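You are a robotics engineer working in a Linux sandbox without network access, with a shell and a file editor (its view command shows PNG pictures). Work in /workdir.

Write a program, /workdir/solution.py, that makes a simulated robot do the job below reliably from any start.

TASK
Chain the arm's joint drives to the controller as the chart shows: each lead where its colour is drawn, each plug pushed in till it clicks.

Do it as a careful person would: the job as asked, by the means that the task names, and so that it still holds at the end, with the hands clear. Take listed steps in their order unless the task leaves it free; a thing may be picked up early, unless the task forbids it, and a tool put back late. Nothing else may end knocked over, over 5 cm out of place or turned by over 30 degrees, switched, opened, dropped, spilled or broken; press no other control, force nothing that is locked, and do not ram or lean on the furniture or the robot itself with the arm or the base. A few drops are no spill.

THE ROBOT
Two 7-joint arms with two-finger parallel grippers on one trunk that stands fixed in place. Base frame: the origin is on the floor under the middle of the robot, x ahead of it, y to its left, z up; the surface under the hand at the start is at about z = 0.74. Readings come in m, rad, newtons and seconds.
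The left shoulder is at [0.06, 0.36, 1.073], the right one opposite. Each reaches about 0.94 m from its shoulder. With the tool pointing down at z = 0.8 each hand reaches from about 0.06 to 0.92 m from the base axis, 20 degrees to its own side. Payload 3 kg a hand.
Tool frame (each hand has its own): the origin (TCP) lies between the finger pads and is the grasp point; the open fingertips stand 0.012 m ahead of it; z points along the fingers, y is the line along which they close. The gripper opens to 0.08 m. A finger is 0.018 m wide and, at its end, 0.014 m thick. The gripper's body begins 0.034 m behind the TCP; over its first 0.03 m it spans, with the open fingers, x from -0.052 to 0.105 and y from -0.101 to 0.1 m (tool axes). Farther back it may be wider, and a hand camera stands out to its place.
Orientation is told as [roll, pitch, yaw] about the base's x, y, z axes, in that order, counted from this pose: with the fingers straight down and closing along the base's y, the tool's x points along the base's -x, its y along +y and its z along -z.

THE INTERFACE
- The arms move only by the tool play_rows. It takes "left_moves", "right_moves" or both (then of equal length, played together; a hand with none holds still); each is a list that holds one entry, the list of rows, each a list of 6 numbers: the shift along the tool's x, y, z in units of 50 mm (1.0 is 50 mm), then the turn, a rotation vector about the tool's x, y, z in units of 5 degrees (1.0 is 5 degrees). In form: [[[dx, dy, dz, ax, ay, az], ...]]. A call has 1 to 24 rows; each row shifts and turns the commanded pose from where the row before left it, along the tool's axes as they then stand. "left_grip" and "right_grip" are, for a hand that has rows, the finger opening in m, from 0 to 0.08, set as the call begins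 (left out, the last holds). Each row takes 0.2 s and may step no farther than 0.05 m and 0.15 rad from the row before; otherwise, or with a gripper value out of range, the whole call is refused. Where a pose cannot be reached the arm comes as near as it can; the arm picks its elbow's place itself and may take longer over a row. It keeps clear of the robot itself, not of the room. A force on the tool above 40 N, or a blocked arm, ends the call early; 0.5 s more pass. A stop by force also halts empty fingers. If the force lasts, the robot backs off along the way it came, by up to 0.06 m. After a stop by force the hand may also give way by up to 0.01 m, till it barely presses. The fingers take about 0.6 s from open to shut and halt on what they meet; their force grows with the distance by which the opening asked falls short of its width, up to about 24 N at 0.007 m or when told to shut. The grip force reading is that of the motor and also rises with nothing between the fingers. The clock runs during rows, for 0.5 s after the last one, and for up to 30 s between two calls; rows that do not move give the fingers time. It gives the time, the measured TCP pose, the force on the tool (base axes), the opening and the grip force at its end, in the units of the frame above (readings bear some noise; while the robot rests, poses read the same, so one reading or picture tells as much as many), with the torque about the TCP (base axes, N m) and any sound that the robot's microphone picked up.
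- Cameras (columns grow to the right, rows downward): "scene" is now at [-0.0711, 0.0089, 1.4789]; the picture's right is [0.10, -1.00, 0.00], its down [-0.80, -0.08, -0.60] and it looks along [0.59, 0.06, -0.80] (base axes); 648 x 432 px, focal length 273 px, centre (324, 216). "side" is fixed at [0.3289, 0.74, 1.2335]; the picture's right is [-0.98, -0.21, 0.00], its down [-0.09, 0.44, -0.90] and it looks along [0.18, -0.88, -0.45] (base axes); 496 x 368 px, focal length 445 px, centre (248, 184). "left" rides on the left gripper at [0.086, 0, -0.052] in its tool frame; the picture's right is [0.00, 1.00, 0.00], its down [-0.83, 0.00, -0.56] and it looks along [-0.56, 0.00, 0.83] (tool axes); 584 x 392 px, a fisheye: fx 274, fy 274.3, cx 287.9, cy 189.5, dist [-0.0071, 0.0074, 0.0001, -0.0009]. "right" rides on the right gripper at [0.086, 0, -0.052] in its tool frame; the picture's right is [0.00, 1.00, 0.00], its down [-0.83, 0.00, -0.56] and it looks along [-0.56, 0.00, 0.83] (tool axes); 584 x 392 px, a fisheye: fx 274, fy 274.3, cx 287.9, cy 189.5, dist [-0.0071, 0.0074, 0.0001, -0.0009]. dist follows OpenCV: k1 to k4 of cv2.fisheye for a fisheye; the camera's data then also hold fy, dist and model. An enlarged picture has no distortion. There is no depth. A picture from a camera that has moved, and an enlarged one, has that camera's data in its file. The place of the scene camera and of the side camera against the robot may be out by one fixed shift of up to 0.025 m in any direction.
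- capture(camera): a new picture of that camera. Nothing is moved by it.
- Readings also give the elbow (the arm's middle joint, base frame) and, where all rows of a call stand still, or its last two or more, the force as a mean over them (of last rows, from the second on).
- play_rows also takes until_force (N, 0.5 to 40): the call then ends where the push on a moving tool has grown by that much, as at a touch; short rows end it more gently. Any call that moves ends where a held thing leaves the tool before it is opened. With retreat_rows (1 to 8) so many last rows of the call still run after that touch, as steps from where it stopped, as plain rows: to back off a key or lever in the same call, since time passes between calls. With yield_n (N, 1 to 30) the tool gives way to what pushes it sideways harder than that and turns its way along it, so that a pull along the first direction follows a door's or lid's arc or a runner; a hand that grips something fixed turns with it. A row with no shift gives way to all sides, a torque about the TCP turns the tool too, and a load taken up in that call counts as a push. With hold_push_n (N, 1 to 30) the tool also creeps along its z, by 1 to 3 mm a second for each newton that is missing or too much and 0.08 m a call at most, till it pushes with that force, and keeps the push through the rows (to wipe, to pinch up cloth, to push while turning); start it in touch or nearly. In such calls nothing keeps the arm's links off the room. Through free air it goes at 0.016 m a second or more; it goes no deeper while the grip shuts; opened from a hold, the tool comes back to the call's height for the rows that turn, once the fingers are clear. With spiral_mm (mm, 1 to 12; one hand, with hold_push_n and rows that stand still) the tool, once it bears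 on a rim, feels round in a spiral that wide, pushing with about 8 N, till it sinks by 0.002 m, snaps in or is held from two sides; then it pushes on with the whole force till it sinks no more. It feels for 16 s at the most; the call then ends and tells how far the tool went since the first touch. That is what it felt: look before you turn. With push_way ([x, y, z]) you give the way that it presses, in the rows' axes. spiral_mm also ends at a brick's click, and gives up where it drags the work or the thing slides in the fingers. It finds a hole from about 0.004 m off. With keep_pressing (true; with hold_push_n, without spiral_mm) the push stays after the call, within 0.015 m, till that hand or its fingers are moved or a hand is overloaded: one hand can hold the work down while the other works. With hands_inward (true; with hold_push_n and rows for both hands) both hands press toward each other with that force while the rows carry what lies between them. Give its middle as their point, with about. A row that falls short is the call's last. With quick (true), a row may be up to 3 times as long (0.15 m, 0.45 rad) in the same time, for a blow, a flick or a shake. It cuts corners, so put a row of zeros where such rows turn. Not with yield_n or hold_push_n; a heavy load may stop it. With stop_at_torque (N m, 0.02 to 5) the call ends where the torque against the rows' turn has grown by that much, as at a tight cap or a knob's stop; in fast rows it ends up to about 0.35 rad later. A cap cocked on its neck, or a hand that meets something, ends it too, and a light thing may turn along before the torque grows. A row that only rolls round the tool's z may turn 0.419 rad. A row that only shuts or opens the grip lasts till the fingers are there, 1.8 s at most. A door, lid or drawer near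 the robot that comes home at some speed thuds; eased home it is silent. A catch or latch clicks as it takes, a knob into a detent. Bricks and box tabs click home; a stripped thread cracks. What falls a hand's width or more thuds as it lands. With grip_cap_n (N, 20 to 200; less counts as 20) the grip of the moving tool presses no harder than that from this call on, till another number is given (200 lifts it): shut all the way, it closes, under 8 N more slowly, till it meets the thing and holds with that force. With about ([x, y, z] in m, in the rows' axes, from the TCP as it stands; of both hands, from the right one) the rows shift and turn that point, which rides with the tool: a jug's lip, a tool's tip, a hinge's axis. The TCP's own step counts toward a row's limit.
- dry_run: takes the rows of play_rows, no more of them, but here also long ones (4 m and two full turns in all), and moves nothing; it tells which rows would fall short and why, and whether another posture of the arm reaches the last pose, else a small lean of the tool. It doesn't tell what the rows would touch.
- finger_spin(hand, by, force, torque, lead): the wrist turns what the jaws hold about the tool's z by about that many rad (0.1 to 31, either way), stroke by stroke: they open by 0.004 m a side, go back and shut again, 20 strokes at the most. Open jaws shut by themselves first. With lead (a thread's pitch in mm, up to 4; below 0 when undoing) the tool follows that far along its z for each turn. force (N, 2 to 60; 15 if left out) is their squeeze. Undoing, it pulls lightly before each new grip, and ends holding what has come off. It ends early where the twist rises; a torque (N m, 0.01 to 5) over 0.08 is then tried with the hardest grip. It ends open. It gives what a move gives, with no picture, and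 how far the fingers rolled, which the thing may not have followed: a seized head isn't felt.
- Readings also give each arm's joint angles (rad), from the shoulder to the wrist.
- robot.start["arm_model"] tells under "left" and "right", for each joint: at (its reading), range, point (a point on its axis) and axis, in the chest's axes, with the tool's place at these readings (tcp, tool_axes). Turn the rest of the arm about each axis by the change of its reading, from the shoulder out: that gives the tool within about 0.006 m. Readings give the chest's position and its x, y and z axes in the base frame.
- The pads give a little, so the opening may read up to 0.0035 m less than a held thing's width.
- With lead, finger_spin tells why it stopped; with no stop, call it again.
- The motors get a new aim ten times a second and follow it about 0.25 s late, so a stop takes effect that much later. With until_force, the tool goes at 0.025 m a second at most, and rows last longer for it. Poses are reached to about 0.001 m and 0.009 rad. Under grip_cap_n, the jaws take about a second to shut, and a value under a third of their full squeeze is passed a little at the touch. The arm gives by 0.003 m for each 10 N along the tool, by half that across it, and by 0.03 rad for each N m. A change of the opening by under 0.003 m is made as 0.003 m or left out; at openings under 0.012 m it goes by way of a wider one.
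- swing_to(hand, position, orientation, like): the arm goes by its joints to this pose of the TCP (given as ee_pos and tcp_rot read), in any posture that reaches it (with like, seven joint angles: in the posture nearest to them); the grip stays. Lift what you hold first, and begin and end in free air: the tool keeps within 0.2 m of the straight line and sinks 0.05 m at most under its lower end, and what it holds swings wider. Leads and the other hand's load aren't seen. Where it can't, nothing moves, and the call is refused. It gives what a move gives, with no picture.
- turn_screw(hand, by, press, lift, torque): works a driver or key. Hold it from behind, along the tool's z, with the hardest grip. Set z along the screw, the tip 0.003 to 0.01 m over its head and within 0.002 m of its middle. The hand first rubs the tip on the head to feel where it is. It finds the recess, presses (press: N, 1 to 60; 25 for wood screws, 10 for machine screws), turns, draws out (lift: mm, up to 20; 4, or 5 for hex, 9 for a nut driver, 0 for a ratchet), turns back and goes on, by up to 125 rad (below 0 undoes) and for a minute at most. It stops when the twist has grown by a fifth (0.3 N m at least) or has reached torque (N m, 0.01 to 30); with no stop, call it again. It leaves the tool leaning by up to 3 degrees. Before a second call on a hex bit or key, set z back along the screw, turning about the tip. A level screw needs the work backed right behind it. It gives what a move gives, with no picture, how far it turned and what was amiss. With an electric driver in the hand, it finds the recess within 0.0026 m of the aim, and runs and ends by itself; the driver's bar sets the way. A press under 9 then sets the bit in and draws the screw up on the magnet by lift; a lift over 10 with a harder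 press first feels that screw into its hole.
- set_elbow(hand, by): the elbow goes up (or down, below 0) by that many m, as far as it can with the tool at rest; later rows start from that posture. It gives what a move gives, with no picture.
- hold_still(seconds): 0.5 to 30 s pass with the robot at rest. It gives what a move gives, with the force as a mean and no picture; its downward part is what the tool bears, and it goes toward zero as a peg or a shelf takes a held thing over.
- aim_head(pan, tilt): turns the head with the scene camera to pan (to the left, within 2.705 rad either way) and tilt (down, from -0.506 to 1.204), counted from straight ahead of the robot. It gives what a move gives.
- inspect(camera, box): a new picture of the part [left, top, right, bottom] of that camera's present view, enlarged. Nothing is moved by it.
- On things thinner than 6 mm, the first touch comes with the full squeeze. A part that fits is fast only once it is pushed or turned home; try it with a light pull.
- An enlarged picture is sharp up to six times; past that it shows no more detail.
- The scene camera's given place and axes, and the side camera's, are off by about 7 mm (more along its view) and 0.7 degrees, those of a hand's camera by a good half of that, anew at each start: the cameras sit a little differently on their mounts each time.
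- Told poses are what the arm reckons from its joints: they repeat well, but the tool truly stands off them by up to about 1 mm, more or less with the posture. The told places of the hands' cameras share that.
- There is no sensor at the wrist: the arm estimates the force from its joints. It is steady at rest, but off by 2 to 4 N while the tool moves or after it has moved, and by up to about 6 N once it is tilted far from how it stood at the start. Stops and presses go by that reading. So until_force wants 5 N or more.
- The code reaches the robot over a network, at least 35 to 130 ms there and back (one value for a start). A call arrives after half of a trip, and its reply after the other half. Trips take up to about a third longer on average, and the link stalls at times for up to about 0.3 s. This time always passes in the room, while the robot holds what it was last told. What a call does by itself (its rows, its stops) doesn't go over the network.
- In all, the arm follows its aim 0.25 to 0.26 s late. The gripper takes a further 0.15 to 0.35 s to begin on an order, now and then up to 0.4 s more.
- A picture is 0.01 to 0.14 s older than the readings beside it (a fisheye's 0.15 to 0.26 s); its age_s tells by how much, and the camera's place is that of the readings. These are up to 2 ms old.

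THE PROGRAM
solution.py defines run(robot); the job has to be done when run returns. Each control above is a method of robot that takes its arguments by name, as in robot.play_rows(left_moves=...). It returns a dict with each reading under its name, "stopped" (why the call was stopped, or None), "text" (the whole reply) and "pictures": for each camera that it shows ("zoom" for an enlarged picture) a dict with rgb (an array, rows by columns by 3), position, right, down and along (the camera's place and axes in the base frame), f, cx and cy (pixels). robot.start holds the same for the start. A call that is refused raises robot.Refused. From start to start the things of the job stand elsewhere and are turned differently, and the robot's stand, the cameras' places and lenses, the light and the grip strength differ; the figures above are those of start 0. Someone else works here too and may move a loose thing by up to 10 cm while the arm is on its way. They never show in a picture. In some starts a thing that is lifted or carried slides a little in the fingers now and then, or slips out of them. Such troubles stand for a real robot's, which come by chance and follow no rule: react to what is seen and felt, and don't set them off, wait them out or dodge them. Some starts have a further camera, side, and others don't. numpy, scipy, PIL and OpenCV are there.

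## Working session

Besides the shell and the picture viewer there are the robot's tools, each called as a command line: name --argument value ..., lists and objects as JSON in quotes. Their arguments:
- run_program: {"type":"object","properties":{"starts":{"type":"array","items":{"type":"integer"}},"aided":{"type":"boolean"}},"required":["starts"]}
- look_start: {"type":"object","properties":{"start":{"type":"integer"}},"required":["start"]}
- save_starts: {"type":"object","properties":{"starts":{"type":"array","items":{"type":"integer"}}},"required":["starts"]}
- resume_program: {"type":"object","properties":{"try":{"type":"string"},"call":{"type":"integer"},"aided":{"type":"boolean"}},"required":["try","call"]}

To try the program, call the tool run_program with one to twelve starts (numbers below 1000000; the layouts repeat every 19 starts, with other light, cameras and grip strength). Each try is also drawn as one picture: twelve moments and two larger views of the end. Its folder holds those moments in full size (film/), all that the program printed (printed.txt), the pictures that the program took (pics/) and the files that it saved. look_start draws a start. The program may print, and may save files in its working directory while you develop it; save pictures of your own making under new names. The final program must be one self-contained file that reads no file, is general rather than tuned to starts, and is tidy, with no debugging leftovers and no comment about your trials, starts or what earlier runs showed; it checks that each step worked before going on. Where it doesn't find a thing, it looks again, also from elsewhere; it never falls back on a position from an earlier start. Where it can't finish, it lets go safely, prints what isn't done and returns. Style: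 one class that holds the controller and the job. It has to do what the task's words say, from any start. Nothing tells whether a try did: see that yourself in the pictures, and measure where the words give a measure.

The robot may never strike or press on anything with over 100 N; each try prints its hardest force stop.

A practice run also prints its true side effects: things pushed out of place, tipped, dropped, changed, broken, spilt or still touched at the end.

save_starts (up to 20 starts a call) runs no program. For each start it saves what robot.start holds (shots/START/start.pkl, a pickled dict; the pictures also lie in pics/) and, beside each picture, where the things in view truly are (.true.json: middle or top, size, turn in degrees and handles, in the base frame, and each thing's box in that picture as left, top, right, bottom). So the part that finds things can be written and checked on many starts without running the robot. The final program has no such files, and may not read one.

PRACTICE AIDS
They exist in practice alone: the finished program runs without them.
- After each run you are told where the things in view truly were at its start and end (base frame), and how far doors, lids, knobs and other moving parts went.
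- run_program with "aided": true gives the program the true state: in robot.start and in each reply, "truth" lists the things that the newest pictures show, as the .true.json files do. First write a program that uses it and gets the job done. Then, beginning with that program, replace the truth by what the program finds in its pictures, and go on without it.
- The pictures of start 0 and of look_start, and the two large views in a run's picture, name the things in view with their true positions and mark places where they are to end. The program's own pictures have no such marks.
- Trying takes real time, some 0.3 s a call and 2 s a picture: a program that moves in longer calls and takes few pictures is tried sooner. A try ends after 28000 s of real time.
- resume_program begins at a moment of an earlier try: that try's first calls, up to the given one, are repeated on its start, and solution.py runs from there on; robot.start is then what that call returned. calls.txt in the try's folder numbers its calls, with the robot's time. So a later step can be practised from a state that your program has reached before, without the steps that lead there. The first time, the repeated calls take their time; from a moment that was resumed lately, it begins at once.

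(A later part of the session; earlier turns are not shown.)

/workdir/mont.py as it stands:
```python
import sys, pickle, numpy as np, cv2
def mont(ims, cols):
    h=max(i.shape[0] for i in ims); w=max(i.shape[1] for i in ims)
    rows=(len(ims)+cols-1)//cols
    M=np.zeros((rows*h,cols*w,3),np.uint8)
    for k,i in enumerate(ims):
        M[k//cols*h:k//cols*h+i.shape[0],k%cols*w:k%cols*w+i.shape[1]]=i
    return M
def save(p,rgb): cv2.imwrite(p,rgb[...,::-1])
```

```bash
cd /workdir && sed -n 420,1000p core.py
```

```text
                             self.blobs(cv2.dilate(np.uint8(masks[colour] & behind), None), 60)),
                            key=lambda box: -box[3])[:6] for colour in HUES]
            best = (0.6, None)
            for choice in product(*boxes):
                left, top, width, height = np.array(choice, float).T
                steps = np.diff(np.sort(left + width / 2))
                rises = np.diff(top[np.argsort(left)])
                uneven = (np.ptp(height) + np.ptp(steps) + np.ptp(rises)) / height.mean()
                if uneven < best[0] and 0.4 * height.mean() < steps.mean() < 2 * height.mean():
                    best = (uneven, [list(HUES)[index] for index in np.argsort(left)])
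            if best[1]:
                self.order = best[1]
                return
        raise Setback("the chart could not be read")

    # --------------------------------------------------------------------- plugs

    def draw_plug(self, view, shape, centre, yaw):
        """A plug's silhouette in a view: 1 where it is coloured, 2 on its white tip."""
        canvas = np.zeros(shape, np.uint8)
        turn = self.spin(yaw)
        parts = [(TIP, 2), (NECK, 1), (BODY, 1)]
        if (view["place"] - centre) @ turn[:, 0] > 0.015:
            parts.reverse()
        for corners, label in parts:
            pixels = self.project(view, centre + corners @ turn.T)
            pixels -= 0.5 * np.sign(pixels - pixels.mean(0))    # the fill includes the border
            cv2.fillConvexPoly(canvas, cv2.convexHull(np.int32(pixels * 16)), label, shift=4)
        return canvas

    def fit_plug(self, view, evidence, seed):
        """Fit a lying plug to the evidence round a seed point; returns centre, yaw and quality."""
        reach = 0.045 * view["f"] / np.linalg.norm(seed - view["place"])
        pixel = self.project(view, seed)
        left, top = np.maximum(pixel - reach, 0).astype(int)
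        right, bottom = (pixel + reach).astype(int)
        coloured, white = (layer[top:bottom, left:right].copy() for layer in evidence)
        crop = dict(view, middle=view["middle"] - [left, top])

        def unpack(free):
            return seed + [free[0] / 1000, free[1] / 1000, 0], free[2] / 20

        def cost(free):
            canvas = self.draw_plug(crop, coloured.shape, *unpack(free))
            return -float(coloured[canvas == 1].sum() + white[canvas == 2].sum())

        def refined(free, size):
            simplex = free + np.vstack([np.zeros(3), size * np.eye(3)])
            return minimize(cost, free, method="Nelder-Mead",
                            options={"initial_simplex": simplex, "xatol": 0.1, "fatol": np.inf})

        trials = [np.array([0, 0, 20 * yaw]) for yaw in np.radians(np.arange(0, 360, 15))]
        starts = [min(trials[first:first + 6], key=cost) for first in range(0, 24, 6)]
        best = min((refined(start, 3.0) for start in starts), key=lambda result: result.fun)
        centre, yaw = unpack(refined(best.x, 1.0).x)
        canvas = self.draw_plug(crop, coloured.shape, centre, yaw)
        whole = not (canvas[[0, -1]].any() or canvas[:, [0, -1]].any())
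        quality = coloured[canvas == 1].mean() if whole and canvas.any() else 0.0
        return centre, self.wrap(yaw), quality

    def find_plugs(self, view, masks, colour):
        """The plugs of one colour in a view. They are rubbed out of that colour's mask."""
        height, width = masks[colour].shape
        middle = self.ground(view, [width / 2, height / 2], LYING)
        scale = view["f"] / ((middle - view["place"]) @ view["axes"][:, 2])
        hidden = np.any([masks[other] for other in HUES if other != colour], axis=0)
        plugs = []
        density = cv2.GaussianBlur(np.float32(masks[colour]), (0, 0), 0.006 * scale)
        for _ in range(5):
            _, peak, _, pixel = cv2.minMaxLoc(density)
            if peak < 0.5:
                break
            own = masks[colour]
            evidence = (np.where(own, 1.0, np.where(hidden, 0.0, -1.0)),
                        np.where(masks["white"], 1.0, np.where(own, -1.0, 0.0)))
            centre, yaw, quality = self.fit_plug(view, evidence, self.ground(view, pixel, LYING))
            cv2.circle(density, pixel, int(0.012 * scale), 0, -1)
            if quality > 0.55:
                plugs.append({"colour": colour, "centre": centre, "yaw": yaw, "quality": quality,
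                              "eye": view["place"]})
                covered = cv2.dilate(self.draw_plug(view, own.shape, centre, yaw), None,
                                     iterations=int(0.002 * scale) + 1) > 0
                masks[colour] = own & ~covered
                density[covered] = 0
        return plugs

    def take_stock(self, views):
        """Note the plugs and the cords that these views show."""
        back, along = np.mgrid[-0.045:0.37:0.001, -0.28:0.82:0.001]
        grid = np.r_[self.rail[:2], CORD_HEIGHT] \
            - np.dstack([back, along, 0 * back]) @ self.spin(self.rail[3]).T
        cords, whole = ({colour: np.zeros(back.shape, np.uint8) for colour in HUES} for _ in "12")
        plugs = []
        for view in views:
            masks = self.masks(view)
            pixels = np.float32(self.project(view, grid))
            backs, alongs = self.against_rail(self.ground_map(view, TABLE))
            bench = (backs > back.min()) & (backs < back.max()) \
                & (alongs > along.min()) & (alongs < along.max())
            for colour in HUES:
                masks[colour] &= bench
                lead = np.uint8(masks[colour])
                for plug in self.find_plugs(view, masks, colour):
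                    plugs.append(plug)
                    lead |= self.draw_plug(view, lead.shape, plug["centre"], plug["yaw"]) == 2
                whole[colour] |= cv2.remap(lead, pixels, None, cv2.INTER_NEAREST)
                cords[colour] |= cv2.remap(np.uint8(masks[colour]), pixels, None, cv2.INTER_NEAREST)
        self.cords, self.spread = (
            {colour: grid[::2, ::2][mask[::2, ::2] > 0] for colour, mask in maps.items()}
            for maps in (cords, whole))
        self.stacked = {(upper, lower) for upper, lower in permutations(HUES, 2)
                        if self.interrupts(whole[upper], whole[lower])}
        self.sort_plugs(plugs)

    @staticmethod
    def interrupts(upper, lower):
        """Whether one lead's patch on the map cuts another's in two, and so lies over it."""
        _, pieces, sizes, _ = cv2.connectedComponentsWithStats(lower)
        touched = np.unique(pieces[cv2.dilate(upper, np.ones((9, 9), np.uint8)) > 0])
        return sum(piece > 0 and sizes[piece, cv2.CC_STAT_AREA] > 40 for piece in touched) > 1

    def sort_plugs(self, plugs):
        """Keep the two best plugs of each colour, as lying loose or as sitting in a socket."""
        self.filled, self.loose, kept = {}, [], []
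        for plug in sorted(plugs, key=lambda plug: -plug["quality"]):
            same = [other for other in kept if other["colour"] == plug["colour"]]
            if len(same) == 2 or any(
                    np.linalg.norm(other["centre"] - plug["centre"]) < 0.015 for other in same):
                continue
            kept.append(plug)
            sight = plug["eye"] - plug["centre"]
            raised = plug["centre"] + sight * (self.rail[2] - LYING) / sight[2]
            back, along = self.against_rail(raised)
            socket = int(np.argmin(np.abs(SOCKETS - along)))
            if abs(back - SEATED_BACK) < 0.014 and abs(along - SOCKETS[socket]) < 0.008:
                self.filled[socket] = dict(plug, centre=raised)
            else:
                self.loose.append(plug)

    def survey(self):
        """Look over the bench from the head, and from the hands too if a plug is missing."""
        views = [self.look("scene", self.region((-0.04, 0.34), (along - 0.2, along + 0.2), (TABLE,)))
                 for along in SOCKETS.mean() + np.array([-0.32, 0.0, 0.32])]
        self.take_stock(views)
        if len(self.loose) + len(self.clicked | set(self.filled)) < len(SOCKETS) \
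                and self.steps["search"] < 4:
            self.steps["search"] += 1
            for hand, alongs in (("left", (-0.12, 0.14)), ("right", (0.66, 0.4))):
                for along in alongs:
                    over = self.place(0.12, along, TABLE + 0.28), self.attitude(self.rail[3], -0.45)
                    if self.move(hand, over):
                        frame = self.region((0.0, 0.3), (along - 0.18, along + 0.18), (TABLE,))
                        views.append(self.look(hand, frame))
                self.park(hand)
            self.take_stock(views)
        for colour in self.order:
            if len(self.plugs_of(colour)) > len(self.open_sockets(colour)):
                self.clicked -= set(self.sockets_of(colour)) - set(self.filled)

    def crowding(self, centre, yaw, names, plugs, spare=0.0):
        """How many points of cords and plugs lie where the fingers come down round a place.

        Points within `spare` of the line through that place are those of the cord to be gripped.
        """
        solid = np.array(list(product(np.arange(-0.024, 0.028, 0.004), (-0.008, 0, 0.008), (0,))))
        points = np.concatenate(
            [self.cords[name] for name in names]
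            + [plug["centre"] + solid @ self.spin(plug["yaw"]).T for plug in plugs])
        ahead, aside, _ = ((points - centre) @ self.spin(yaw)).T
        if spare:
            return np.sum((abs(ahead) < 0.013) & (abs(aside) > spare) & (abs(aside) < 0.026))
        return np.sum((ahead > -0.026) & (ahead < 0.028)
                      & (abs(aside) < np.where(ahead < 0.005, 0.029, 0.012)))

    @staticmethod
    def strand(points, near):
        """The middle and the yaw of a cord near a place; None unless it is one plain strand."""
        close = points[np.linalg.norm((points - near)[:, :2], axis=1) < 0.014]
        if len(close) < 12:
            return None
        middle = close.mean(0)
        _, sizes, axes = np.linalg.svd((close - middle)[:, :2], full_matrices=False)
        return (middle, np.arctan2(*axes[0, ::-1])) if sizes[1] < 0.35 * sizes[0] else None

    def cord_holds(self, colour, plugs, wanted):
        """Places to grip a cord, best first, about `wanted` along it from the nearest plug."""
        cord = self.cords[colour]
        necks = [plug["centre"] - 0.03 * self.spin(plug["yaw"])[:, 0] for plug in plugs]
        gaps = cdist(*2 * [np.vstack([*necks, cord])[:, :2]])
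        lengths = dijkstra(gaps * np.maximum(1, gaps / 0.008), indices=range(len(necks)))
        lengths = lengths.min(0)[len(necks):]
        holds = []
        for point, length in zip(cord[::3], lengths[::3]):
            strand = self.strand(cord, point)
            if strand and abs(length - wanted) < 0.07:
                crowd = self.crowding(*strand, self.cords, self.loose, spare=0.008)
                holds.append((abs(length - wanted) + 0.005 * min(crowd, 12), length, *strand))
        return [hold[1:] for hold in sorted(holds, key=lambda hold: hold[0])]

    # ------------------------------------------------------------------ handling

    def intrusion(self, pose):
        """How far a pose would have to be drawn back for the hand to keep off the drives."""
        corners = pose[0] + HAND_CORNERS @ pose[1].T
        back, along = self.against_rail(corners)
        if along.max() < -0.1 or along.min() > SOCKETS[-1] + 0.1:
            return 0.0
        limit = np.where(corners[:, 2] < DRIVES_TOP, 0.008, -0.1)
        for socket in self.filled:
            limit[(corners[:, 2] < self.rail[2] + 0.012)
                  & (abs(along - SOCKETS[socket]) < 0.025)] = 0.045
        return max(0.0, np.max(limit - back))

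    def eased(self, hand, place, yaw):
        """A pose in the air: upright, but leaning where the arm cannot fold any tighter."""
        out = place[:2] - SHOULDERS[hand]
        lean = np.clip((0.335 - np.linalg.norm(out)) / 0.2, 0,
                       min(0.5, 0.1 + 10 * (place[2] - PINCH_HEIGHT)))
        axis = np.array([-out[1], out[0], 0]) / np.linalg.norm(out)
        axes = Rotation.from_rotvec(lean * axis).as_matrix() @ self.attitude(yaw, 0)
        return place - self.intrusion((place, axes)) * self.spin(self.rail[3])[:, 0], axes

    @staticmethod
    def strain(hand, places):
        """By how much these places lie outside the ring that a hand works in; below 0 inside."""
        distances = np.linalg.norm(np.array(places)[:, :2] - SHOULDERS[hand], axis=1)
        return max(NEAREST - distances.min(), distances.max() - FARTHEST)

    def hands_for(self, colour, places):
        """The hands that may reach these places: the best placed first, unless it last failed."""
        return sorted((hand for hand in SIDES if self.strain(hand, places) < 0.08),
                      key=lambda hand: (hand == self.spurned.get(colour), self.strain(hand, places)))

    def close_look(self, hand, centre, yaw):
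        frame = np.array(list(product((-0.05, 0.05), (-0.05, 0.05), (0,))))
        return self.look(hand, centre + frame @ self.spin(yaw).T)

    def grip_at(self, hand, place, axes):
        """Come down gently and shut the fingers; returns the width between them."""
        self.go(hand, [(place + [0, 0, 0.008], axes)], guard=8)
        self.go(hand, [(place, axes)], guard=8, step=0.002)
        return self.set_grip(hand, 0.0)

    def holds(self, hand):
        """Whether the fingers are shut on something."""
        return self.shut[hand] and self.state[hand + "_grip_width"] > 0.002

    # --------------------------------------------------------- carrying by the cord

    def cord_route(self, hand, middle, yaw, heading, hang, along):
        """The tool's poses to peel a cord off the table and lay it out before the drives.

        Both ways are arcs round the plugs' tips, so that the cord stays taut and drags little.
        """
        turn = self.wrap(self.rail[3] - heading)
        pinch = np.r_[middle[:2], PINCH_HEIGHT]
        span = min(hang, 0.185)
        arc = [(np.sin(angle), hang * np.cos(angle)) for angle in np.radians([0, 15, 35, 60, 80])]
        lift = [pinch + self.spin(heading) @ [0.9 * span * (1 - sine), 0, rise]
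                for sine, rise in arc[::-1]]
        lay = [self.place(LAY_BACK + (span + 0.012) * sine, along, PINCH_HEIGHT + rise)
               for sine, rise in (*arc, (1.0, 0.004))]
        high = PINCH_HEIGHT + hang + 0.045
        return {
            "approach": [self.eased(hand, pinch + [0, 0, rise], yaw) for rise in (0.23, 0.09)],
            "grasp": (pinch, self.attitude(yaw, 0)), "yaw": yaw,
            "lift": [self.eased(hand, place, yaw) for place in (*lift, np.r_[lift[-1][:2], high])],
            "travel": [self.eased(hand, self.place(0.11, aside, high), yaw + share * turn)
                       for aside, share in ((self.against_rail(lift[-1])[1], 0.5), (along, 1))],
            "lay": [self.eased(hand, place, yaw + turn) for place in lay]}
< truncated lines 271-287 >
...] - heading)
            for hand in self.hands_for(colour, [middle, self.place(LAY_BACK, along, TABLE)]):
                easiest = np.arctan2(*(middle[:2] - SHOULDERS[hand])[::-1]) + WRIST_MIDDLE
                for start in sorted(self.wrap(yaw + np.array([0, np.pi])),
                                    key=lambda start: abs(start + turn / 2 - easiest)):
                    if max(abs(start), abs(start + turn)) < 2.6:
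                        yield hand, self.cord_route(hand, middle, start, heading, hang, along)

    def take_cord(self, hand, colour, route):
        """Measure a cord from just above it and grip it."""
        self.go(hand, route["approach"], grip=CORD_OPENING)
        place, axes = route["grasp"]
        view = self.close_look(hand, place, route["yaw"])
        strand = self.strand(self.ground_map(view, CORD_HEIGHT)[self.masks(view)[colour]], place)
        if not strand or abs(np.sin(strand[1] - route["yaw"])) > 0.35:
            raise Setback("the cord is no longer where it was seen")
        place = np.r_[strand[0][:2], PINCH_HEIGHT]
        self.go(hand, [self.eased(hand, place + [0, 0, 0.04], route["yaw"])])
        if not 0.002 < self.grip_at(hand, place, axes) < 0.006:
            raise Setback("the grip missed the cord")

    def carry(self, colour, along):
        """Lift a lead by its cord and lay its loose plugs at a place, facing the drives.

        Tells whether a hand could try that.
        """
        for hand, route in islice(self.cord_routes(colour, along), 8):
            path = [*route["lift"], *route["travel"], *route["lay"]]
            if self.reaches(hand, [*route["approach"], route["grasp"], *path]):
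                break
        else:
            return False
        way_back = []
        try:
            self.take_cord(hand, colour, route)
            for stage, guard in (("lift", 10), ("travel", None), ("lay", 10)):
                for pose in route[stage]:
                    way_back.insert(0, self.pose(hand))
                    self.go(hand, [pose], guard=guard)
                    if not self.holds(hand):
                        raise Setback("the cord slipped from the fingers")
        except Setback:
            self.spurned[colour] = hand
            if self.holds(hand) and self.pose(hand)[0][2] > TABLE + 0.06:
                for pose in way_back:
                    self.move(hand, pose, guard=10)
            raise
        finally:
            self.set_grip(hand, CORD_OPENING)
            self.park(hand)
        return True

    # --------------------------------------------------------- carrying by a plug

    def plug_route(self, plug, goal, yaw, hold):
        """The tool's poses from above a plug down to it, and with it to a goal."""
        back, along = self.against_rail(plug["centre"])
        goal_back, goal_along = self.against_rail(goal)
        lane = 0.06 + 0.05 * abs(np.sin(plug["yaw"] - self.rail[3]))
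        stops = [(plug["centre"] + [0, 0, 0.02], plug["yaw"]),
                 (self.place(max(back, lane), along, TABLE + 0.055), plug["yaw"]),
                 (self.place(max(goal_back, 0.06), goal_along, TABLE + 0.055), yaw),
                 (self.place(goal_back + 0.012, goal_along, goal[2] + 0.008), yaw), (goal, yaw)]
        place, axes = self.holding(plug["centre"], plug["yaw"], hold)
        above = np.r_[place[:2], FREE_HEIGHT], self.attitude(plug["yaw"] + hold["flip"], 0)
        return {"approach": [above, (place + [0, 0, 0.09], axes)], "grasp": (place, axes),
                "carry": [self.holding(*stop, hold) for stop in stops], "hold": hold}

    def hand_for(self, colour, route, beyond=()):
        """A hand that can follow a plug's route without touching the drives, or None."""
        if self.intrusion(route["grasp"]) or self.intrusion(route["carry"][-2]):
            return None
        path = [*route["approach"], route["grasp"], *route["carry"], *beyond]
        wrists = [place - 0.2 * axes[:, 2] for place, axes in path]
        return next((hand for hand in self.hands_for(colour, wrists) if self.reaches(hand, path)),
                    None)

    def take_plug(self, hand, plug, route):
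        """Measure a plug from just above it and grip it; returns the width between the fingers."""
        self.go(hand, route["approach"], grip=OPENING)
        view = self.close_look(hand, plug["centre"], plug["yaw"])
        seen = [other for other in self.find_plugs(view, self.masks(view), plug["colour"])
                if np.linalg.norm(other["centre"] - plug["centre"]) < 0.015
                and abs(self.wrap(other["yaw"] - plug["yaw"])) < 0.5]
        if not seen:
            raise Setback("the plug is no longer where it was seen")
        place, axes = self.holding(seen[0]["centre"], seen[0]["yaw"], route["hold"])
        self.go(hand, [(place + [0, 0, 0.04], axes)])
        return self.grip_at(hand, place, axes)

    def put_down(self, hand, hold):
        """Lower the plug in the hand, if there is one, till it lies on the table; let go."""
        place, axes = self.pose(hand)
        if self.holds(hand):
            self.move(hand, (np.r_[place[:2], LYING + hold["above"] + 0.001], axes), guard=6)
        self.set_grip(hand, OPENING)

    def free_spot(self, plug, along):
        """A place near `along`, before the drives, with as little clutter as can be."""
        names = [name for name in self.cords if name != plug["colour"]]
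        others = [other for other in self.loose if other is not plug]

        def cost(spot):
            crowd = self.crowding(self.place(*spot, LYING), self.rail[3], names, others)
            return np.hypot(spot[0] - 0.08, spot[1] - along) + 0.1 * (crowd > 0) + 0.001 * crowd

        spots = product(np.arange(0.07, 0.15, 0.01), along + np.arange(-0.03, 0.031, 0.01))
        return self.place(*min(spots, key=cost), LYING + 0.001)

    def shift(self, plug, along):
        """Take a plug as it lies and lay it near `along`, turned toward the drives."""
        spot = self.free_spot(plug, along)
        askew = self.wrap(plug["yaw"] - self.rail[3])
        for most, flip, tilt in product((2.2, 1.4, 0.0), (0.0, np.pi), np.radians([0, 14, 28])):
            turn = -np.clip(askew, -most, most)
            start = self.wrap(plug["yaw"] + flip)
            if max(abs(start), abs(start + turn)) > 2.3:
                continue
            # The fingertips stay above any cord that lies on the table.
            above = 0.012 * np.cos(tilt) + 0.009 * np.sin(tilt) - 0.002
            hold = {"behind": 0.0, "above": above, "tilt": tilt, "flip": flip}
            route = self.plug_route(plug, spot, plug["yaw"] + turn, hold)
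            hand = self.hand_for(plug["colour"], route)
            if hand:
                break
        else:
            raise Setback("no hand can take the plug")
        try:
            if not 0.012 < self.take_plug(hand, plug, route) < 0.019:
                raise Setback("the grip missed the plug")
            self.go(hand, route["carry"], guard=10)
        except Setback:
            self.spurned[plug["colour"]] = hand
            raise
        finally:
            self.put_down(hand, hold)
            self.park(hand)

    def push_home(self, hand):
        """Push the held plug into the socket before it; tells whether it clicked."""
        inward = self.spin(self.rail[3])[:, 0] @ self.pose(hand)[1]
        self.call("play_rows", **{hand + "_moves": [[[0.0] * 6] * 6]}, hold_push_n=28,
                  spiral_mm=5, push_way=inward.tolist())
        heard = str(self.state.get("heard"))
        return ("snap" in heard or "click" in heard) \
            and self.against_rail(self.pose(hand)[0])[0] < 0.036

    def seat(self, plug, socket):
        """Take a plug and push it into a socket; tells whether a hand could try that."""
        yaw = self.rail[3]
        before, home = (self.place(back, SOCKETS[socket], self.rail[2])
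                        for back in (SEATED_BACK + 0.017, SEATED_BACK - 0.003))
        route = self.plug_route(plug, before, yaw, LEANING)
        hand = self.hand_for(plug["colour"], route, [
            self.holding(place, yaw, LEANING) for place in (home, before + [0, 0, 0.1])])
        if not hand:
            return False
        try:
            if not 0.0152 < self.take_plug(hand, plug, route) < 0.018:
                self.awkward.add(plug["colour"])
                raise Setback("the plug does not lie square in the fingers")
            self.go(hand, route["carry"][:-1], guard=10)
            self.move(hand, route["carry"][-1], guard=8)
            if not self.push_home(hand):
                out = self.place(0.07, SOCKETS[socket], self.rail[2])
                self.move(hand, self.holding(out, yaw, LEANING), guard=30)
                raise Setback("the plug did not click")
            self.clicked.add(socket)
            self.set_grip(hand, OPENING)
        except Setback:
            self.spurned[plug["colour"]] = hand
            self.put_down(hand, LEANING)
            raise
        finally:
            self.park(hand)
        return True

    # ----------------------------------------------------------------------- job

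    def home(self, colour):
        return self.order.index(colour)

    def sockets_of(self, colour):
        return [2 * self.home(colour), 2 * self.home(colour) + 1]

    def open_sockets(self, colour):
        return [socket for socket in self.sockets_of(colour) if socket not in self.clicked]

    def plugs_of(self, colour):
        """The loose plugs of a lead, from left to right."""
        return sorted((plug for plug in self.loose if plug["colour"] == colour),
                      key=lambda plug: self.against_rail(plug["centre"])[1])

    def astray(self, colour):
        """Whether a lead has no plug in and does not lie before its own sockets."""
        alongs = [self.against_rail(plug["centre"])[1] for plug in self.plugs_of(colour)]
        return len(self.open_sockets(colour)) == 2 \
            and any(abs(along - SLOTS[self.home(colour)]) > 0.085 for along in alongs)

    def obstruction(self, colour, slot):
        """What it costs to use a slot while this lead lies as it does now."""
        back, along = self.against_rail(self.spread[colour])
        cord = np.sum((abs(along - SLOTS[slot]) < 0.06) & (back < 0.26)) > 15
        plug = any(abs(self.against_rail(plug["centre"])[1] - SLOTS[slot]) < 0.07
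                   for plug in self.plugs_of(colour))
        return 7 if plug else 3 if cord else 0

    def plan(self, leads):
        """The lead and the slot with which the cheapest way to bring these leads home begins.

        A lead should be lifted only while no other lies on it, and be laid only in a free slot
        that the same hand reaches.
        """
        movable = [colour for colour in leads if len(self.open_sockets(colour)) == 2]
        strays = [colour for colour in movable if self.astray(colour)]
        blocks = {(colour, slot): self.obstruction(colour, slot)
                  for colour in self.order for slot in range(len(SLOTS))}

        @lru_cache(maxsize=None)
        def effort(colour, now, slot):
            if now is None:
                holds = self.cord_holds(colour, self.plugs_of(colour), CORD_LENGTH / 2)
                start = holds[0][1] if holds else self.plugs_of(colour)[0]["centre"]
            else:
                start = self.place(LAY_BACK + 0.19, SLOTS[now], TABLE)
            ends = [start, self.place(LAY_BACK, SLOTS[slot], TABLE)]
            strain = min(self.strain(hand, ends) for hand in SIDES)
            return 2 + np.linalg.norm(ends[1] - start) + 200 * max(0, strain) \
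                + 2 * self.steps[colour, slot]

        @lru_cache(maxsize=None)
        def cheapest(state):
            slots = dict(zip(self.order, state))
            if all(colour not in strays if now is None else now == self.home(colour)
                   for colour, now in slots.items()):
                return 0, None, None
            options = []
            for colour, slot in product(movable, range(len(SLOTS))):
                now = slots[colour]
                if now is not None and (now == self.home(colour) or slot != self.home(colour)):
                    continue
                cost = effort(colour, now, slot)
                for other, there in slots.items():
                    if other != colour and there is None:
                        cost += blocks[other, slot]
                        cost += 10 * (now is None and (other, colour) in self.stacked)
                    elif other != colour:
                        cost += 10 * (there == slot)
                after = tuple(slot if other == colour else slots[other] for other in self.order)
                options.append((cost + cheapest(after)[0], colour, slot))
            return min(options)

        return cheapest((None,) * len(self.order))[1:]

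    def bring(self, colour, slot):
        """Carry a lead to a slot; if no hand can, draw it part of the way by a plug."""
        if not self.carry(colour, SLOTS[slot]):
            plugs = self.plugs_of(colour)
            plug = plugs[self.steps[colour, "any"] % len(plugs)]
            along = self.against_rail(plug["centre"])[1]
            self.shift(plug, np.clip(SLOTS[slot], along - 0.1, along + 0.1))

    def connect(self, colour):
        """Seat a plug of a lead, or else lay its plugs out so that one can be seated."""
        plugs, sockets = self.plugs_of(colour), self.open_sockets(colour)
        if len(plugs) < len(sockets):
            along = self.against_rail(plugs[0]["centre"])[1]
            sockets = sorted(sockets, key=lambda socket: abs(SOCKETS[socket] - along))
        for plug, socket in zip(plugs, sockets):
            others = [other for other in self.loose if other is not plug]
            if colour not in self.awkward and abs(self.wrap(plug["yaw"] - self.rail[3])) < 1.6 \
                    and self.crowding(plug["centre"], plug["yaw"], HUES, others) < 4 \
                    and self.seat(plug, socket):
                return
        self.awkward.discard(colour)
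        self.steps[colour, "laying"] += 1
        by_cord = self.steps[colour, "laying"] % 2 == len(sockets) - 1
        if not (by_cord and self.carry(colour, SOCKETS[sockets].mean())):
            self.shift(plugs[0], SOCKETS[sockets[0]])

    def wire(self):
        """Lay every lead before its sockets, then plug them in; look and plan before each step."""
        for _ in range(60):
            self.survey()
            leads = [colour for colour in self.order if self.open_sockets(colour)
                     and self.plugs_of(colour) and self.steps[colour, "any"] < 15]
            if not leads:
                return
            colour, slot = self.plan(leads)
            colour = colour or leads[0]
            self.steps.update([(colour, "any"), (colour, slot)])
            try:
                if slot is None:
                    self.connect(colour)
                else:
```

```bash
cd /workdir && cat dbg.py nv.sh top.py; ls runs
```

```text
# ======================= practice logging (not part of the final program) =======================
import time as _time, pickle as _pickle, traceback as _tb
def note(*a):
    with open("notes.txt", "a") as f: print(*a, file=f)
class Logged(Wiring):
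    n = 0; truth = None; t0 = _time.time()
    def call(self, control, **a):
        t = _time.time()
        r = super().call(control, **a); self.n += 1
        with open("calls.log", "a") as f: _print(self.n, control, {k: (len(v[0]) if k.endswith("moves") else v) for k, v in a.items()}, r["text"][:900].replace("\n", " | "), file=f)
        if r.get("truth"): self.truth = r["truth"]
        if r.get("stopped") or r.get("heard") or "out of reach" in r["text"]:
            note("   !", control, "t=%.1f" % r["clock"], "heard=%s" % r.get("heard"), str(r.get("stopped"))[:150], "SHORT" if "out of reach" in r["text"] else "")
        return r
    def tr(self): return [q for q in self.truth or [] if q["name"] == "network plug"]
    def show(self, p):
        b, a = self.against_rail(p["centre"]); s = "%s(%d,%d y%d q%d" % (p["colour"][0].upper(), b*1e3, a*1e3, np.degrees(p["yaw"]), p["quality"]*100)
        if self.tr():
            q = min(self.tr(), key=lambda q: np.linalg.norm(p["centre"]-q["centre"])); e = (p["centre"]-q["centre"])*1e3
            ey = np.degrees(self.wrap(p["yaw"]-np.radians(q["yaw"]+90))); h = round(1e3*np.diff(q["foot_top_z"])[0])
            e = e @ self.spin(p["yaw"])
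            s += " e%.0f,%.0f,%.0f" % (e[0], e[1], ey) + (" t%d h%d" % (q["tilt"], h) if h != 15 else "")
        return s + ")"
    def move(self, hand, goal, **k):
        ok = super().move(hand, goal, **k)
        if not ok: note("   miss", hand, np.round(goal[0], 3), "err", np.round((self.pose(hand)[0]-goal[0])*1e3, 1), k, self.state[hand+"_joint angles"])
        return ok
    def calibrate(self, hand, along):
        super().calibrate(hand, along); note("calib", hand, np.round(self.mount[hand]*1e3, 1), self.white[hand])
    def measure_rail(self):
        super().measure_rail(); note("rail", np.round(self.rail*1e3, 1), "scene", np.round(self.mount["scene"]*1e3, 1))
    def fit_rail(self, s, doubt):
        super().fit_rail(s, doubt); note("fit_rail", [int(k[1]) for k in s], np.round(self.misses(s, self.rail), 1))
    def read_chart(self):
        super().read_chart(); note("chart", self.order)
    def survey(self):
        super().survey()
        note("[%.0fs real %.0fs]" % (self.state["clock"], _time.time()-self.t0), "clicked", sorted(self.clicked), "filled", sorted(self.filled), *[self.show(p) for c in HUES for p in self.plugs_of(c)])
        _pickle.dump({k: getattr(self, k) for k in ("mount", "white", "rail", "order")}, open("calib.pkl", "wb"))
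    def find_plugs(self, view, masks, colour):
        r = super().find_plugs(view, masks, colour)
        if view["camera"] != "scene": self.near = r
        return r
    def take_plug(self, hand, plug, route):
        self.near = []
        try: w = super().take_plug(hand, plug, route)
        finally: note("   take", hand, *[self.show(p) for p in self.near], "w", self.state[hand+"_grip_width"], "z %.4f" % self.pose(hand)[0][2], "j6", self.state[hand+"_joint angles"][5])
        return w
    def take_cord(self, hand, colour, route):
        try: super().take_cord(hand, colour, route)
        finally: note("   cord", hand, np.round(np.array(self.against_rail(route["grasp"][0]))*1e3), "moved %.1f" % (1e3*np.linalg.norm((self.pose(hand)[0]-route["grasp"][0])[:2])), "hang %.3f" % (route["lift"][-2][0][2]-PINCH_HEIGHT), "w", self.state[hand+"_grip_width"])
    def carry(self, colour, along):
        note(" CARRY", colour, "to %d" % (along*1e3), self.stacked or ""); r = super().carry(colour, along)
        if not r: note("   no hand")
        return r
    def reaches(self, hand, path):
        r = super().reaches(hand, path)
        if not r: note("   dry-"+hand[0])
        return r
    def shift(self, plug, along):
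        note(" SHIFT", self.show(plug), "to %d" % (along*1e3)); return super().shift(plug, along)
    def seat(self, plug, socket):
        note(" SEAT", self.show(plug), "in", socket); r = super().seat(plug, socket)
        if not r: note("   no hand")
        return r
    def push_home(self, hand):
        r = super().push_home(hand); p = self.pose(hand)[0]; b, a = self.against_rail(p)
        note("   push", r, "back %.1f along %+.1f z %+.1f" % (b*1e3, 1e3*(a-SOCKETS[np.argmin(abs(SOCKETS-a))]), 1e3*(p[2]-self.rail[2])), self.state.get("the %s tool went since the first touch" % hand), "w", self.state[hand+"_grip_width"])
        return r
_print = print
def print(*a, **k):
    if "file" not in k: note("   PRINT", *[str(x)[:150] for x in a])
    _print(*a, **k)
def run(robot):
    try: Logged(robot).run()
    except Exception: note(_tb.format_exc()); raise
#!/bin/bash
# compact notes: nv.sh <run dir>
sed -E 's/^(\[[^]]*\]).*/\1/; s/stopped in row 6 \((left|right) hand\): it sank.*//; s/; the commanded.*//; s/ stacked set\(\)//; s/the force on the tool changed by as much as was asked/GUARD/; s/ q[0-9]+//g; s/ \[-?[0-9.e-]+, -?[0-9.e-]+, -?[0-9.e-]+\] w 0.016[0-9]//; s/ e-?[0-2],-?[0-2],-?[0-2]\)/)/g; s/ w 0.016[23] z 0.75[0-9]*//; s/ w 0.003[0-9]//; s/ hang 0.1(7[89]|8[012])//; s/play_rows t=[0-9.]* heard=None//; s/ [(](left|right) hand[)]//' $1/notes.txt | grep -v '^   ! play_rows t=[0-9.]* heard=snap *$' | tr -d '\n' | sed -E 's/\[([0-9]+)s real/\n[\1s r/g; s/  +/ | /g' | cut -c1-${2:-420}; echo
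# top-view montage of the surveys of a run: top.py <run dir> [slice] [cols]
import sys,glob,json,pickle,types,os
from core import *
from mont import *
from PIL import Image
def load(f):
    d=json.load(open(f)); d['rgb']=np.array(Image.open(f[:-5]+'.png').convert('RGB')); return d
def surveys(d):
    w=Wiring(types.SimpleNamespace(start={'pictures':{}})); w.__dict__.update(pickle.load(open(d+'/calib.pkl','rb')))
    F=sorted((f for f in glob.glob(d+'/pics/*zoom*.json') if 'true' not in f),key=lambda f:int(os.path.basename(f).split('_')[0]))
    out=[];cur=[]
    for f in F:
        j=json.load(open(f))
        if j['position'][2]<1.3: cur=[]; continue
        j['rgb']=np.zeros((2,2,3),np.uint8); v=w.corrected(w.view_of('scene',j),w.mount['scene'])
        b,a=w.against_rail(w.ground(v,[324,216],TABLE))
        if b<0.06: continue
        if a<.1: cur=[]
        cur.append((f,v))
        if len(cur)==3: out.append(cur); cur=[]
    return w,out
def top(w,S,res=.0016):
    B,A=np.meshgrid(np.arange(-.03,.31,res),np.arange(-.2,.74,res),indexing='ij')
    X=np.r_[w.rail[:2],TABLE+.004]-np.dstack([B,A,0*A])@w.spin(w.rail[3]).T
    im=np.zeros(B.shape+(3,),np.uint8)
    for f,v in S:
        u=w.project(v,X).astype(np.float32); ok=(u[...,0]>1)&(u[...,0]<646)&(u[...,1]>1)&(u[...,1]<430)
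        src=cv2.GaussianBlur(load(f)['rgb'],(0,0),.7)
        im[ok]=np.uint8(np.clip(cv2.remap(src,u[...,0],u[...,1],1)*(185/w.white['scene']),0,255))[ok]
    return im
if __name__=='__main__':
    w,S=surveys(sys.argv[1]); I=[]; last=None
    for n,s in enumerate(S):
        im=top(w,s)
        if last is not None and (np.abs(im.astype(int)-last).max(2)>60).sum()<40: continue
        last=im.copy(); cv2.putText(im,f"{n} p{os.path.basename(s[0][0]).split('_')[0]}",(3,14),0,.5,(255,0,255),1); I.append(im)
    if len(sys.argv)>2: I=eval('I['+sys.argv[2]+']')
    save('view/m1.png',mont(I,int(sys.argv[3]) if len(sys.argv)>3 else 3)); print(len(S),len(I))
002_start0
003_start0
004_start0
005_start0
006_start0
007_start0
007_start1
007_start10
007_start11
007_start2
007_start3
007_start4
007_start5
007_start6
007_start7
007_start8
007_start9
008_start0
009_start0
010_start0
011_start0
012_start0
013_start0
013_start2
013_start4
013_start9
014_start5
015_start4
015_start5
016_start0
016_start5
017_start0
017_start14
017_start2
017_start3
017_start4
017_start7
017_start8
017_start9
```

```bash
cd /workdir && sed -n 686,708p core.py; echo ......; sed -n 995,1020p core.py
```

```text
            "lift": [self.eased(hand, place, yaw) for place in (*lift, np.r_[lift[-1][:2], high])],
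            "travel": [self.eased(hand, self.place(0.11, aside, high), yaw + share * turn)
                       for aside, share in ((self.against_rail(lift[-1])[1], 0.5), (along, 1))],
            "lay": [self.eased(hand, place, yaw + turn) for place in lay]}

    def cord_routes(self, colour, along):
        """Hands and routes that may serve to lay a lead's loose plugs out, best first."""
        plugs = self.plugs_of(colour)
        whole = len(self.open_sockets(colour)) == 2
        tried = []
        for length, middle, yaw in self.cord_holds(colour, plugs, CORD_LENGTH / 2 if whole else 0.07):
            if any(np.linalg.norm(middle - other) < 0.02 for other in tried) \
                    or self.intrusion((np.r_[middle[:2], PINCH_HEIGHT], self.attitude(yaw, 0))):
                continue
            tried.append(middle)
            toward = np.mean([plug["centre"] for plug in plugs], axis=0) - middle
            across = self.spin(yaw)[:, 1]
            toward += whole * np.copysign(0.03, toward @ across) * across
            heading = np.arctan2(toward[1], toward[0])
            hang = max(length, CORD_LENGTH - length) + 0.033 if whole else length + 0.042
            turn = self.wrap(self.rail[3] - heading)
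            for hand in self.hands_for(colour, [middle, self.place(LAY_BACK, along, TABLE)]):
                easiest = np.arctan2(*(middle[:2] - SHOULDERS[hand])[::-1]) + WRIST_MIDDLE
......
            colour = colour or leads[0]
            self.steps.update([(colour, "any"), (colour, slot)])
            try:
                if slot is None:
                    self.connect(colour)
                else:
                    self.bring(colour, slot)
            except Setback as setback:
                print(f"{colour} lead: {setback}; looking again")

    def run(self):
        try:
            for hand in SIDES:
                self.park(hand)
            self.measure_rail()
            self.read_chart()
            self.wire()
        except (Setback, self.robot.Refused) as trouble:
            print(f"Stopped: {trouble}")
        undone = [colour for colour in self.order or HUES
                  if not self.order or self.open_sockets(colour)]
        print(f"Not plugged in: {', '.join(undone)}" if undone else "All four leads are plugged in.")


def run(robot):
    Wiring(robot).run()
```

```bash
cd /workdir && for s in 0 2 7; do echo == $s; ./nv.sh runs/017_start$s 330 | head -22; done
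```

```text
== 0
calib left [-0.8 -1.1 -8.2 | 0. | 0. | -7.9] [199.07668 199.17883 182.43884]calib right [-2.6 | 0.9 -8.1 | 0. | 0. | 1.6] [196.88611 195.87616 178.58102]fit_rail [0, 2, 1, 5, 6, 7] [ 0.6 | 0.4 | 0.7 -0.3 | 0.5 -0.3 -1. | 0.2 -0.6 | 0.1 -0.3 -0.3]rail [611.7 236.9 774.6 | -2.9] scene [ 3.2 -7. | 18.8 | 5.7 | 1.8 | 6.5]chart ['yel
[39s r 31s] CARRY red to 651 | cord right [270. 513.] moved 1.4
[98s r 120s] CARRY green to 485 | cord right [209. 152.] moved 2.0
[159s r 203s] CARRY blue to 195 | cord right [287. -23.] moved 1.2
[220s r 293s] CARRY yellow to 50 | cord left [225. 329.] moved 0.5
[282s r 394s] CARRY red to 340 | cord right [223. 652.] moved 0.8
[342s r 495s] SEAT Y(75,-1 y1) in 0 | take left Y(75,-1 y1) j6 -0.553 | push True back 28.6 along -0.7 z +9.2
[374s r 542s] SEAT Y(62,105 y-21) in 1 | take left Y(63,106 y-20) j6 -0.401 | push True back 28.2 along -0.5 z +8.9
[413s r 594s] SEAT B(67,245 y0) in 3 | take right B(70,244 y0) j6 0.169 | push True back 29.4 along -1.2 z +9.1
[447s r 636s] SEAT B(61,137 y19) in 2 | take left B(62,137 y18) j6 0.178 | push True back 28.8 along -0.7 z +9.4
[480s r 683s] SEAT R(68,292 y1) in 4 | take right R(69,292 y1) j6 0.044 | push True back 27.9 along -1.4 z +9.3
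[514s r 730s] SHIFT R(54,387 y-16) to 391 | take right R(55,387 y-15) j6 0.143
[546s r 767s] SEAT R(69,395 y-27) in 5 | take right R(70,395 y-27) j6 0.005 | push True back 27.9 along -1.1 z +8.9
[580s r 810s] SEAT G(64,444 y-13) in 6 | no hand CARRY green to 485 | cord right [222. 483.] moved 1.8
[640s r 900s] SHIFT G(72,422 y-3) to 435 | take right G(72,422 y-3) j6 0.311
[668s r 936s] SEAT G(79,436 y0) in 6 | no hand CARRY green to 485 | cord right [227. 508.] moved 2.0
[727s r 1015s] SEAT G(68,436 y-9) in 6 | no hand SHIFT G(68,436 y-9) to 435 | take right G(69,435 y-10) j6 0.293
[756s r 1044s] SEAT G(79,435 y-1) in 6 | no hand CARRY green to 485 | cord right [229. 506.] moved 1.0
[820s r 1136s] SEAT G(67,435 y-9) in 6 | no hand SEAT G(83,531 y-9) in 7 | take right G(83,530 y-9) j6 0.527 | push True back 27.1 along -1.3 z +9.1
[860s r 1181s] SEAT G(60,431 y16) in 6 | no hand CARRY green to 435 | cord right [141. 486.] moved 1.0 hang 0.112
[906s r 1241s] SHIFT G(119,410 y34) to 435 | take right G(120,410 y34) j6 0.229
[938s r 1283s] SEAT G(74,435 y7) in 6 | no hand CARRY green to 435 | cord right [161. 478.] moved 1.1 hang 0.111
== 2
calib left [ 3.6 | 0.7 | 0.6 | 0. | 0. | -4.2] [164.80911 162.03699 142.35588]calib right [ 5.8 -0.5 | 5.5 | 0. | 0. | -9.6] [165.99916 163.68869 143.61069]fit_rail [0, 1, 2, 5, 6, 7] [ 0.7 | 0.1 | 0.1 -0.2 | 0.4 | 0. | -0.6 | 0.3 -0.8 | 0.1 | 0.1 -0.5]rail [7.104e+02 2.864e+02 7.746e+02 6.000e-01] scene [ 1.7 -3.8 10.3 | 2.7 | 
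[39s r 31s] CARRY yellow to -115 | cord left [215. 268.] moved 2.1
[103s r 126s] CARRY red to 340 | cord right [338. 329.] moved 3.2
[163s r 210s] CARRY green to 485 | cord right [215. 126.] moved 2.6
[224s r 301s] CARRY blue to 195 | cord left [270. -31.] moved 0.9
[281s r 390s] CARRY yellow to 50 | cord left [ 223. -115.] moved 2.2
[338s r 485s] SEAT Y(76,0 y1) in 0 | take left Y(77,0 y2) w 0.0164 z 0.7568 j6 -0.375 | push True back 28.2 along -1.5 z +9.4
[375s r 534s] SEAT Y(60,102 y-19) in 1 | take left Y(61,102 y-18) w 0.0161 z 0.7574 j6 -0.23 | push True back 27.2 along -1.5 z +9.1
[413s r 583s] SEAT B(72,142 y1) in 2 | no hand SEAT B(68,245 y-1) in 3 | take left B(68,245 y0) w 0.0161 z 0.7570 j6 0.017 | push True back 28.1 along -1.5 z +8.5
[446s r 628s] SEAT B(61,136 y19) in 2 | no hand SHIFT B(61,136 y19) to 145 | take left B(62,136 y19) w 0.0161 z 0.7590 j6 0.253
[478s r 667s] CARRY blue to 145 | cord left [159. 185.] moved 1.0 hang 0.112
[525s r 748s] SHIFT B(57,146 y3) to 145 | take left B(58,146 y3) w 0.0164 z 0.7583 j6 0.194 | ! | stopped in row 2: GUARD | miss left [0.63 | 0.141 0.76 ] err [-2.6 -1.1 | 3.4] {'guard': 10} [0.541, 0.667, -0.157, 2.1, -0.016, 0.166, 0.44] | ! | stopped in row 1: GUARD | PRINT blue lead: stopped in row 2: GUARD
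[556s r 783s] CARRY blue to 145 | cord right [170. 174.] moved 1.9 hang 0.112
[606s r 859s] SEAT B(52,131 y5) in 2 | no hand SHIFT B(52,131 y5) to 145 | PRINT blue lead: no hand can take the plug; looking again
[606s r 862s] SEAT B(52,132 y5) in 2 | no hand CARRY blue to 145 | cord right [149. 148.] moved 2.4 hang 0.111
[657s r 936s] SEAT B(51,138 y1) in 2 | no hand SHIFT B(51,138 y1) to 145 | PRINT blue lead: no hand can take the plug; looking again
[657s r 938s] SEAT B(52,138 y1) in 2 | no hand CARRY blue to 145 | cord right [150. 149.] moved 1.9 hang 0.111
[708s r 1009s] SEAT B(52,139 y0) in 2 | no hand SHIFT B(52,139 y0) to 145 | PRINT blue lead: no hand can take the plug; looking again
[708s r 1012s] SEAT B(52,139 y0) in 2 | no hand CARRY blue to 145 | cord right [150. 148.] moved 2.7 hang 0.112
[757s r 1078s] SEAT B(52,135 y2) in 2 | no hand SHIFT B(52,135 y2) to 145 | PRINT blue lead: no hand can take the plug; looking again
[757s r 1081s] SEAT B(52,135 y2) in 2 | no hand CARRY blue to 145 | cord right [151. 147.] moved 1.9 hang 0.113
[806s r 1148s] SHIFT B(52,142 y-1) to 145 | PRINT blue lead: no hand can take the plug; looking again
== 7
calib left [-3.5 | 3.1 -1.2 | 0. | 0. | 3.8] [189.75714 179.14384 159.61737]calib right [-0.6 | 2.3 | 0.8 | 0. | 0. | -0.3] [155.98093 147.3795 | 131.23062]fit_rail [2, 0, 1, 5, 6, 7, 6] [-1.2 -0.7 -1.1 | 0.3 -1.6 -0.3 | 0.3 -0.1 | 0.1 -0.1 | 1.4 -0.5 91.8 | 9.9]rail [ 5.097e+02 | 2.385e+02 | 7.746e+02 -7.000e-01] scene [-12.3 |
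[42s r 32s] CARRY green to 195 | cord right [253. 102.] moved 0.3
[105s r 122s] CARRY blue to 50 | cord right [259. -20.] moved 0.4
[168s r 210s] CARRY blue to -115 | cord left [223. | 50.] moved 1.0
[233s r 306s] CARRY yellow to 50 | cord left [243. 287.] moved 0.7
[294s r 415s] CARRY red to 340 | cord left [209. 608.] moved 0.8 w 0.003
[358s r 525s] CARRY green to 485 | cord right [225. 198.] moved 0.2
[426s r 638s] CARRY blue to 195 | dry-r | dry-r | cord left [ 224. -113.] moved 0.9
[490s r 749s] SEAT Y(77,-3 y2) in 0 | take right Y(77,-3 y2) w 0.0161 z 0.7574 j6 0.613 | push True back 28.0 along -0.0 z +9.7
[529s r 794s] SEAT Y(55,96 y-15) in 1 | take right Y(56,96 y-15) w 0.0161 z 0.7567 j6 0.616 | ! | push False back 33.7 along -0.3 z +8.2 | ! | stopped in row 3: GUARD | PRINT yellow lead: the plug did not click; looking again
[571s r 842s] SHIFT Y(59,109 y-24) to 101 | ! | stopped in row 4: GUARD | ! | stopped in row 4: GUARD | miss left [0.45 | 0.129 0.759] err [ 0.2 -0.4 | 9.7] {'guard': 8, 'step': 0.002} [0.578, 0.443, 0.094, 2.594, 0.62, -0.164, -0.398] | take left Y(59,109 y-24) w 0.0281 z 0.7690 j6 -0.164 | PRINT yellow lead: stopped in row 4: 
[596s r 862s] CARRY yellow to 101 | cord right [149. | 67.] moved 1.7 hang 0.112
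[648s r 945s] SEAT Y(110,115 y-31 e-1,1,0 t89 h16) in 1 | take right Y(110,115 y-32 e-2,-0,1 t89 h16) w 0.0161 z 0.7568 j6 0.55 | push True back 28.1 along -0.0 z +9.6
[688s r 989s] SEAT B(70,141 y4) in 2 | no hand SEAT B(70,243 y2) in 3 | take left B(71,243 y1) j6 -0.03 | push True back 27.9 along +0.9 z +9.8
[726s r 1032s] SEAT B(61,135 y19) in 2 | no hand SHIFT B(61,135 y19) to 145 | take right B(61,135 y19) w 0.0161 z 0.7593 j6 0.265
[762s r 1073s] SEAT B(71,141 y23) in 2 | no hand CARRY blue to 145 | cord right [162. 187.] moved 0.6 hang 0.113 w 0.003
[812s r 1148s] SEAT B(56,147 y2) in 2 | no hand SHIFT B(56,147 y2) to 145 | take right B(57,147 y3) w 0.0161 z 0.7599 j6 0.363
[846s r 1180s] SEAT B(74,146 y10) in 2 | no hand CARRY blue to 145 | cord right [169. 168.] moved 0.7 hang 0.112
[898s r 1249s] SEAT B(56,131 y5 e-1,0,-1 t89 h16) in 2 | no hand SHIFT B(56,131 y5 e-1,0,-1 t89 h16) to 145 | ! | stopped in row 4: GUARD | miss right [0.453 0.107 0.767] err [ 1. | 0. | 13.5] {'guard': 8} [0.649, 0.642, 0.199, 2.028, -0.78, 0.386, 1.4] | take right B(56,131 y6 e-1,1,-0 t89 h16) w 0.0282 z 0.7808 j6 0.386 | PRIN
[920s r 1270s] SEAT B(55,130 y5 e-0,1,-1 t89 h16) in 2 | no hand CARRY blue to 145 | cord left [153. 146.] moved 0.7 hang 0.111
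[967s r 1341s] SEAT B(54,140 y-1) in 2 | no hand SHIFT B(54,140 y-1) to 145 | PRINT blue lead: no hand can take the plug; looking again
[967s r 1344s] SEAT B(54,140 y0) in 2 | no hand CARRY blue to 145 | cord left [152. 145.] moved 0.6 hang 0.111
```

```bash
cd /workdir && python3 top.py runs/017_start0 "[:12]" 3
```

```text
Traceback (most recent call last):
  File "/workdir/top.py", line 37, in <module>
    if len(sys.argv)>2: I=eval('I['+sys.argv[2]+']')
                          ~~~~^^^^^^^^^^^^^^^^^^^^^^
  File "<string>", line 1
    I[[:12]]
       ^
SyntaxError: invalid syntax
```

View /workdir/view/m1.png

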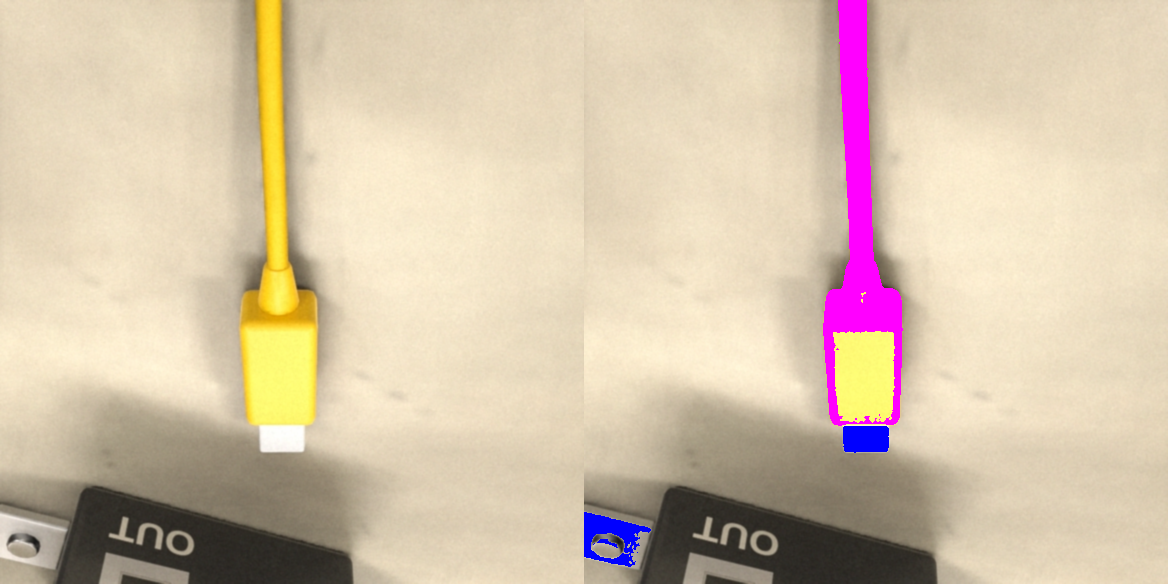

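```bash
cd /workdir && python3 top.py runs/017_start0 ":15" 3
```

```text
27 15
```

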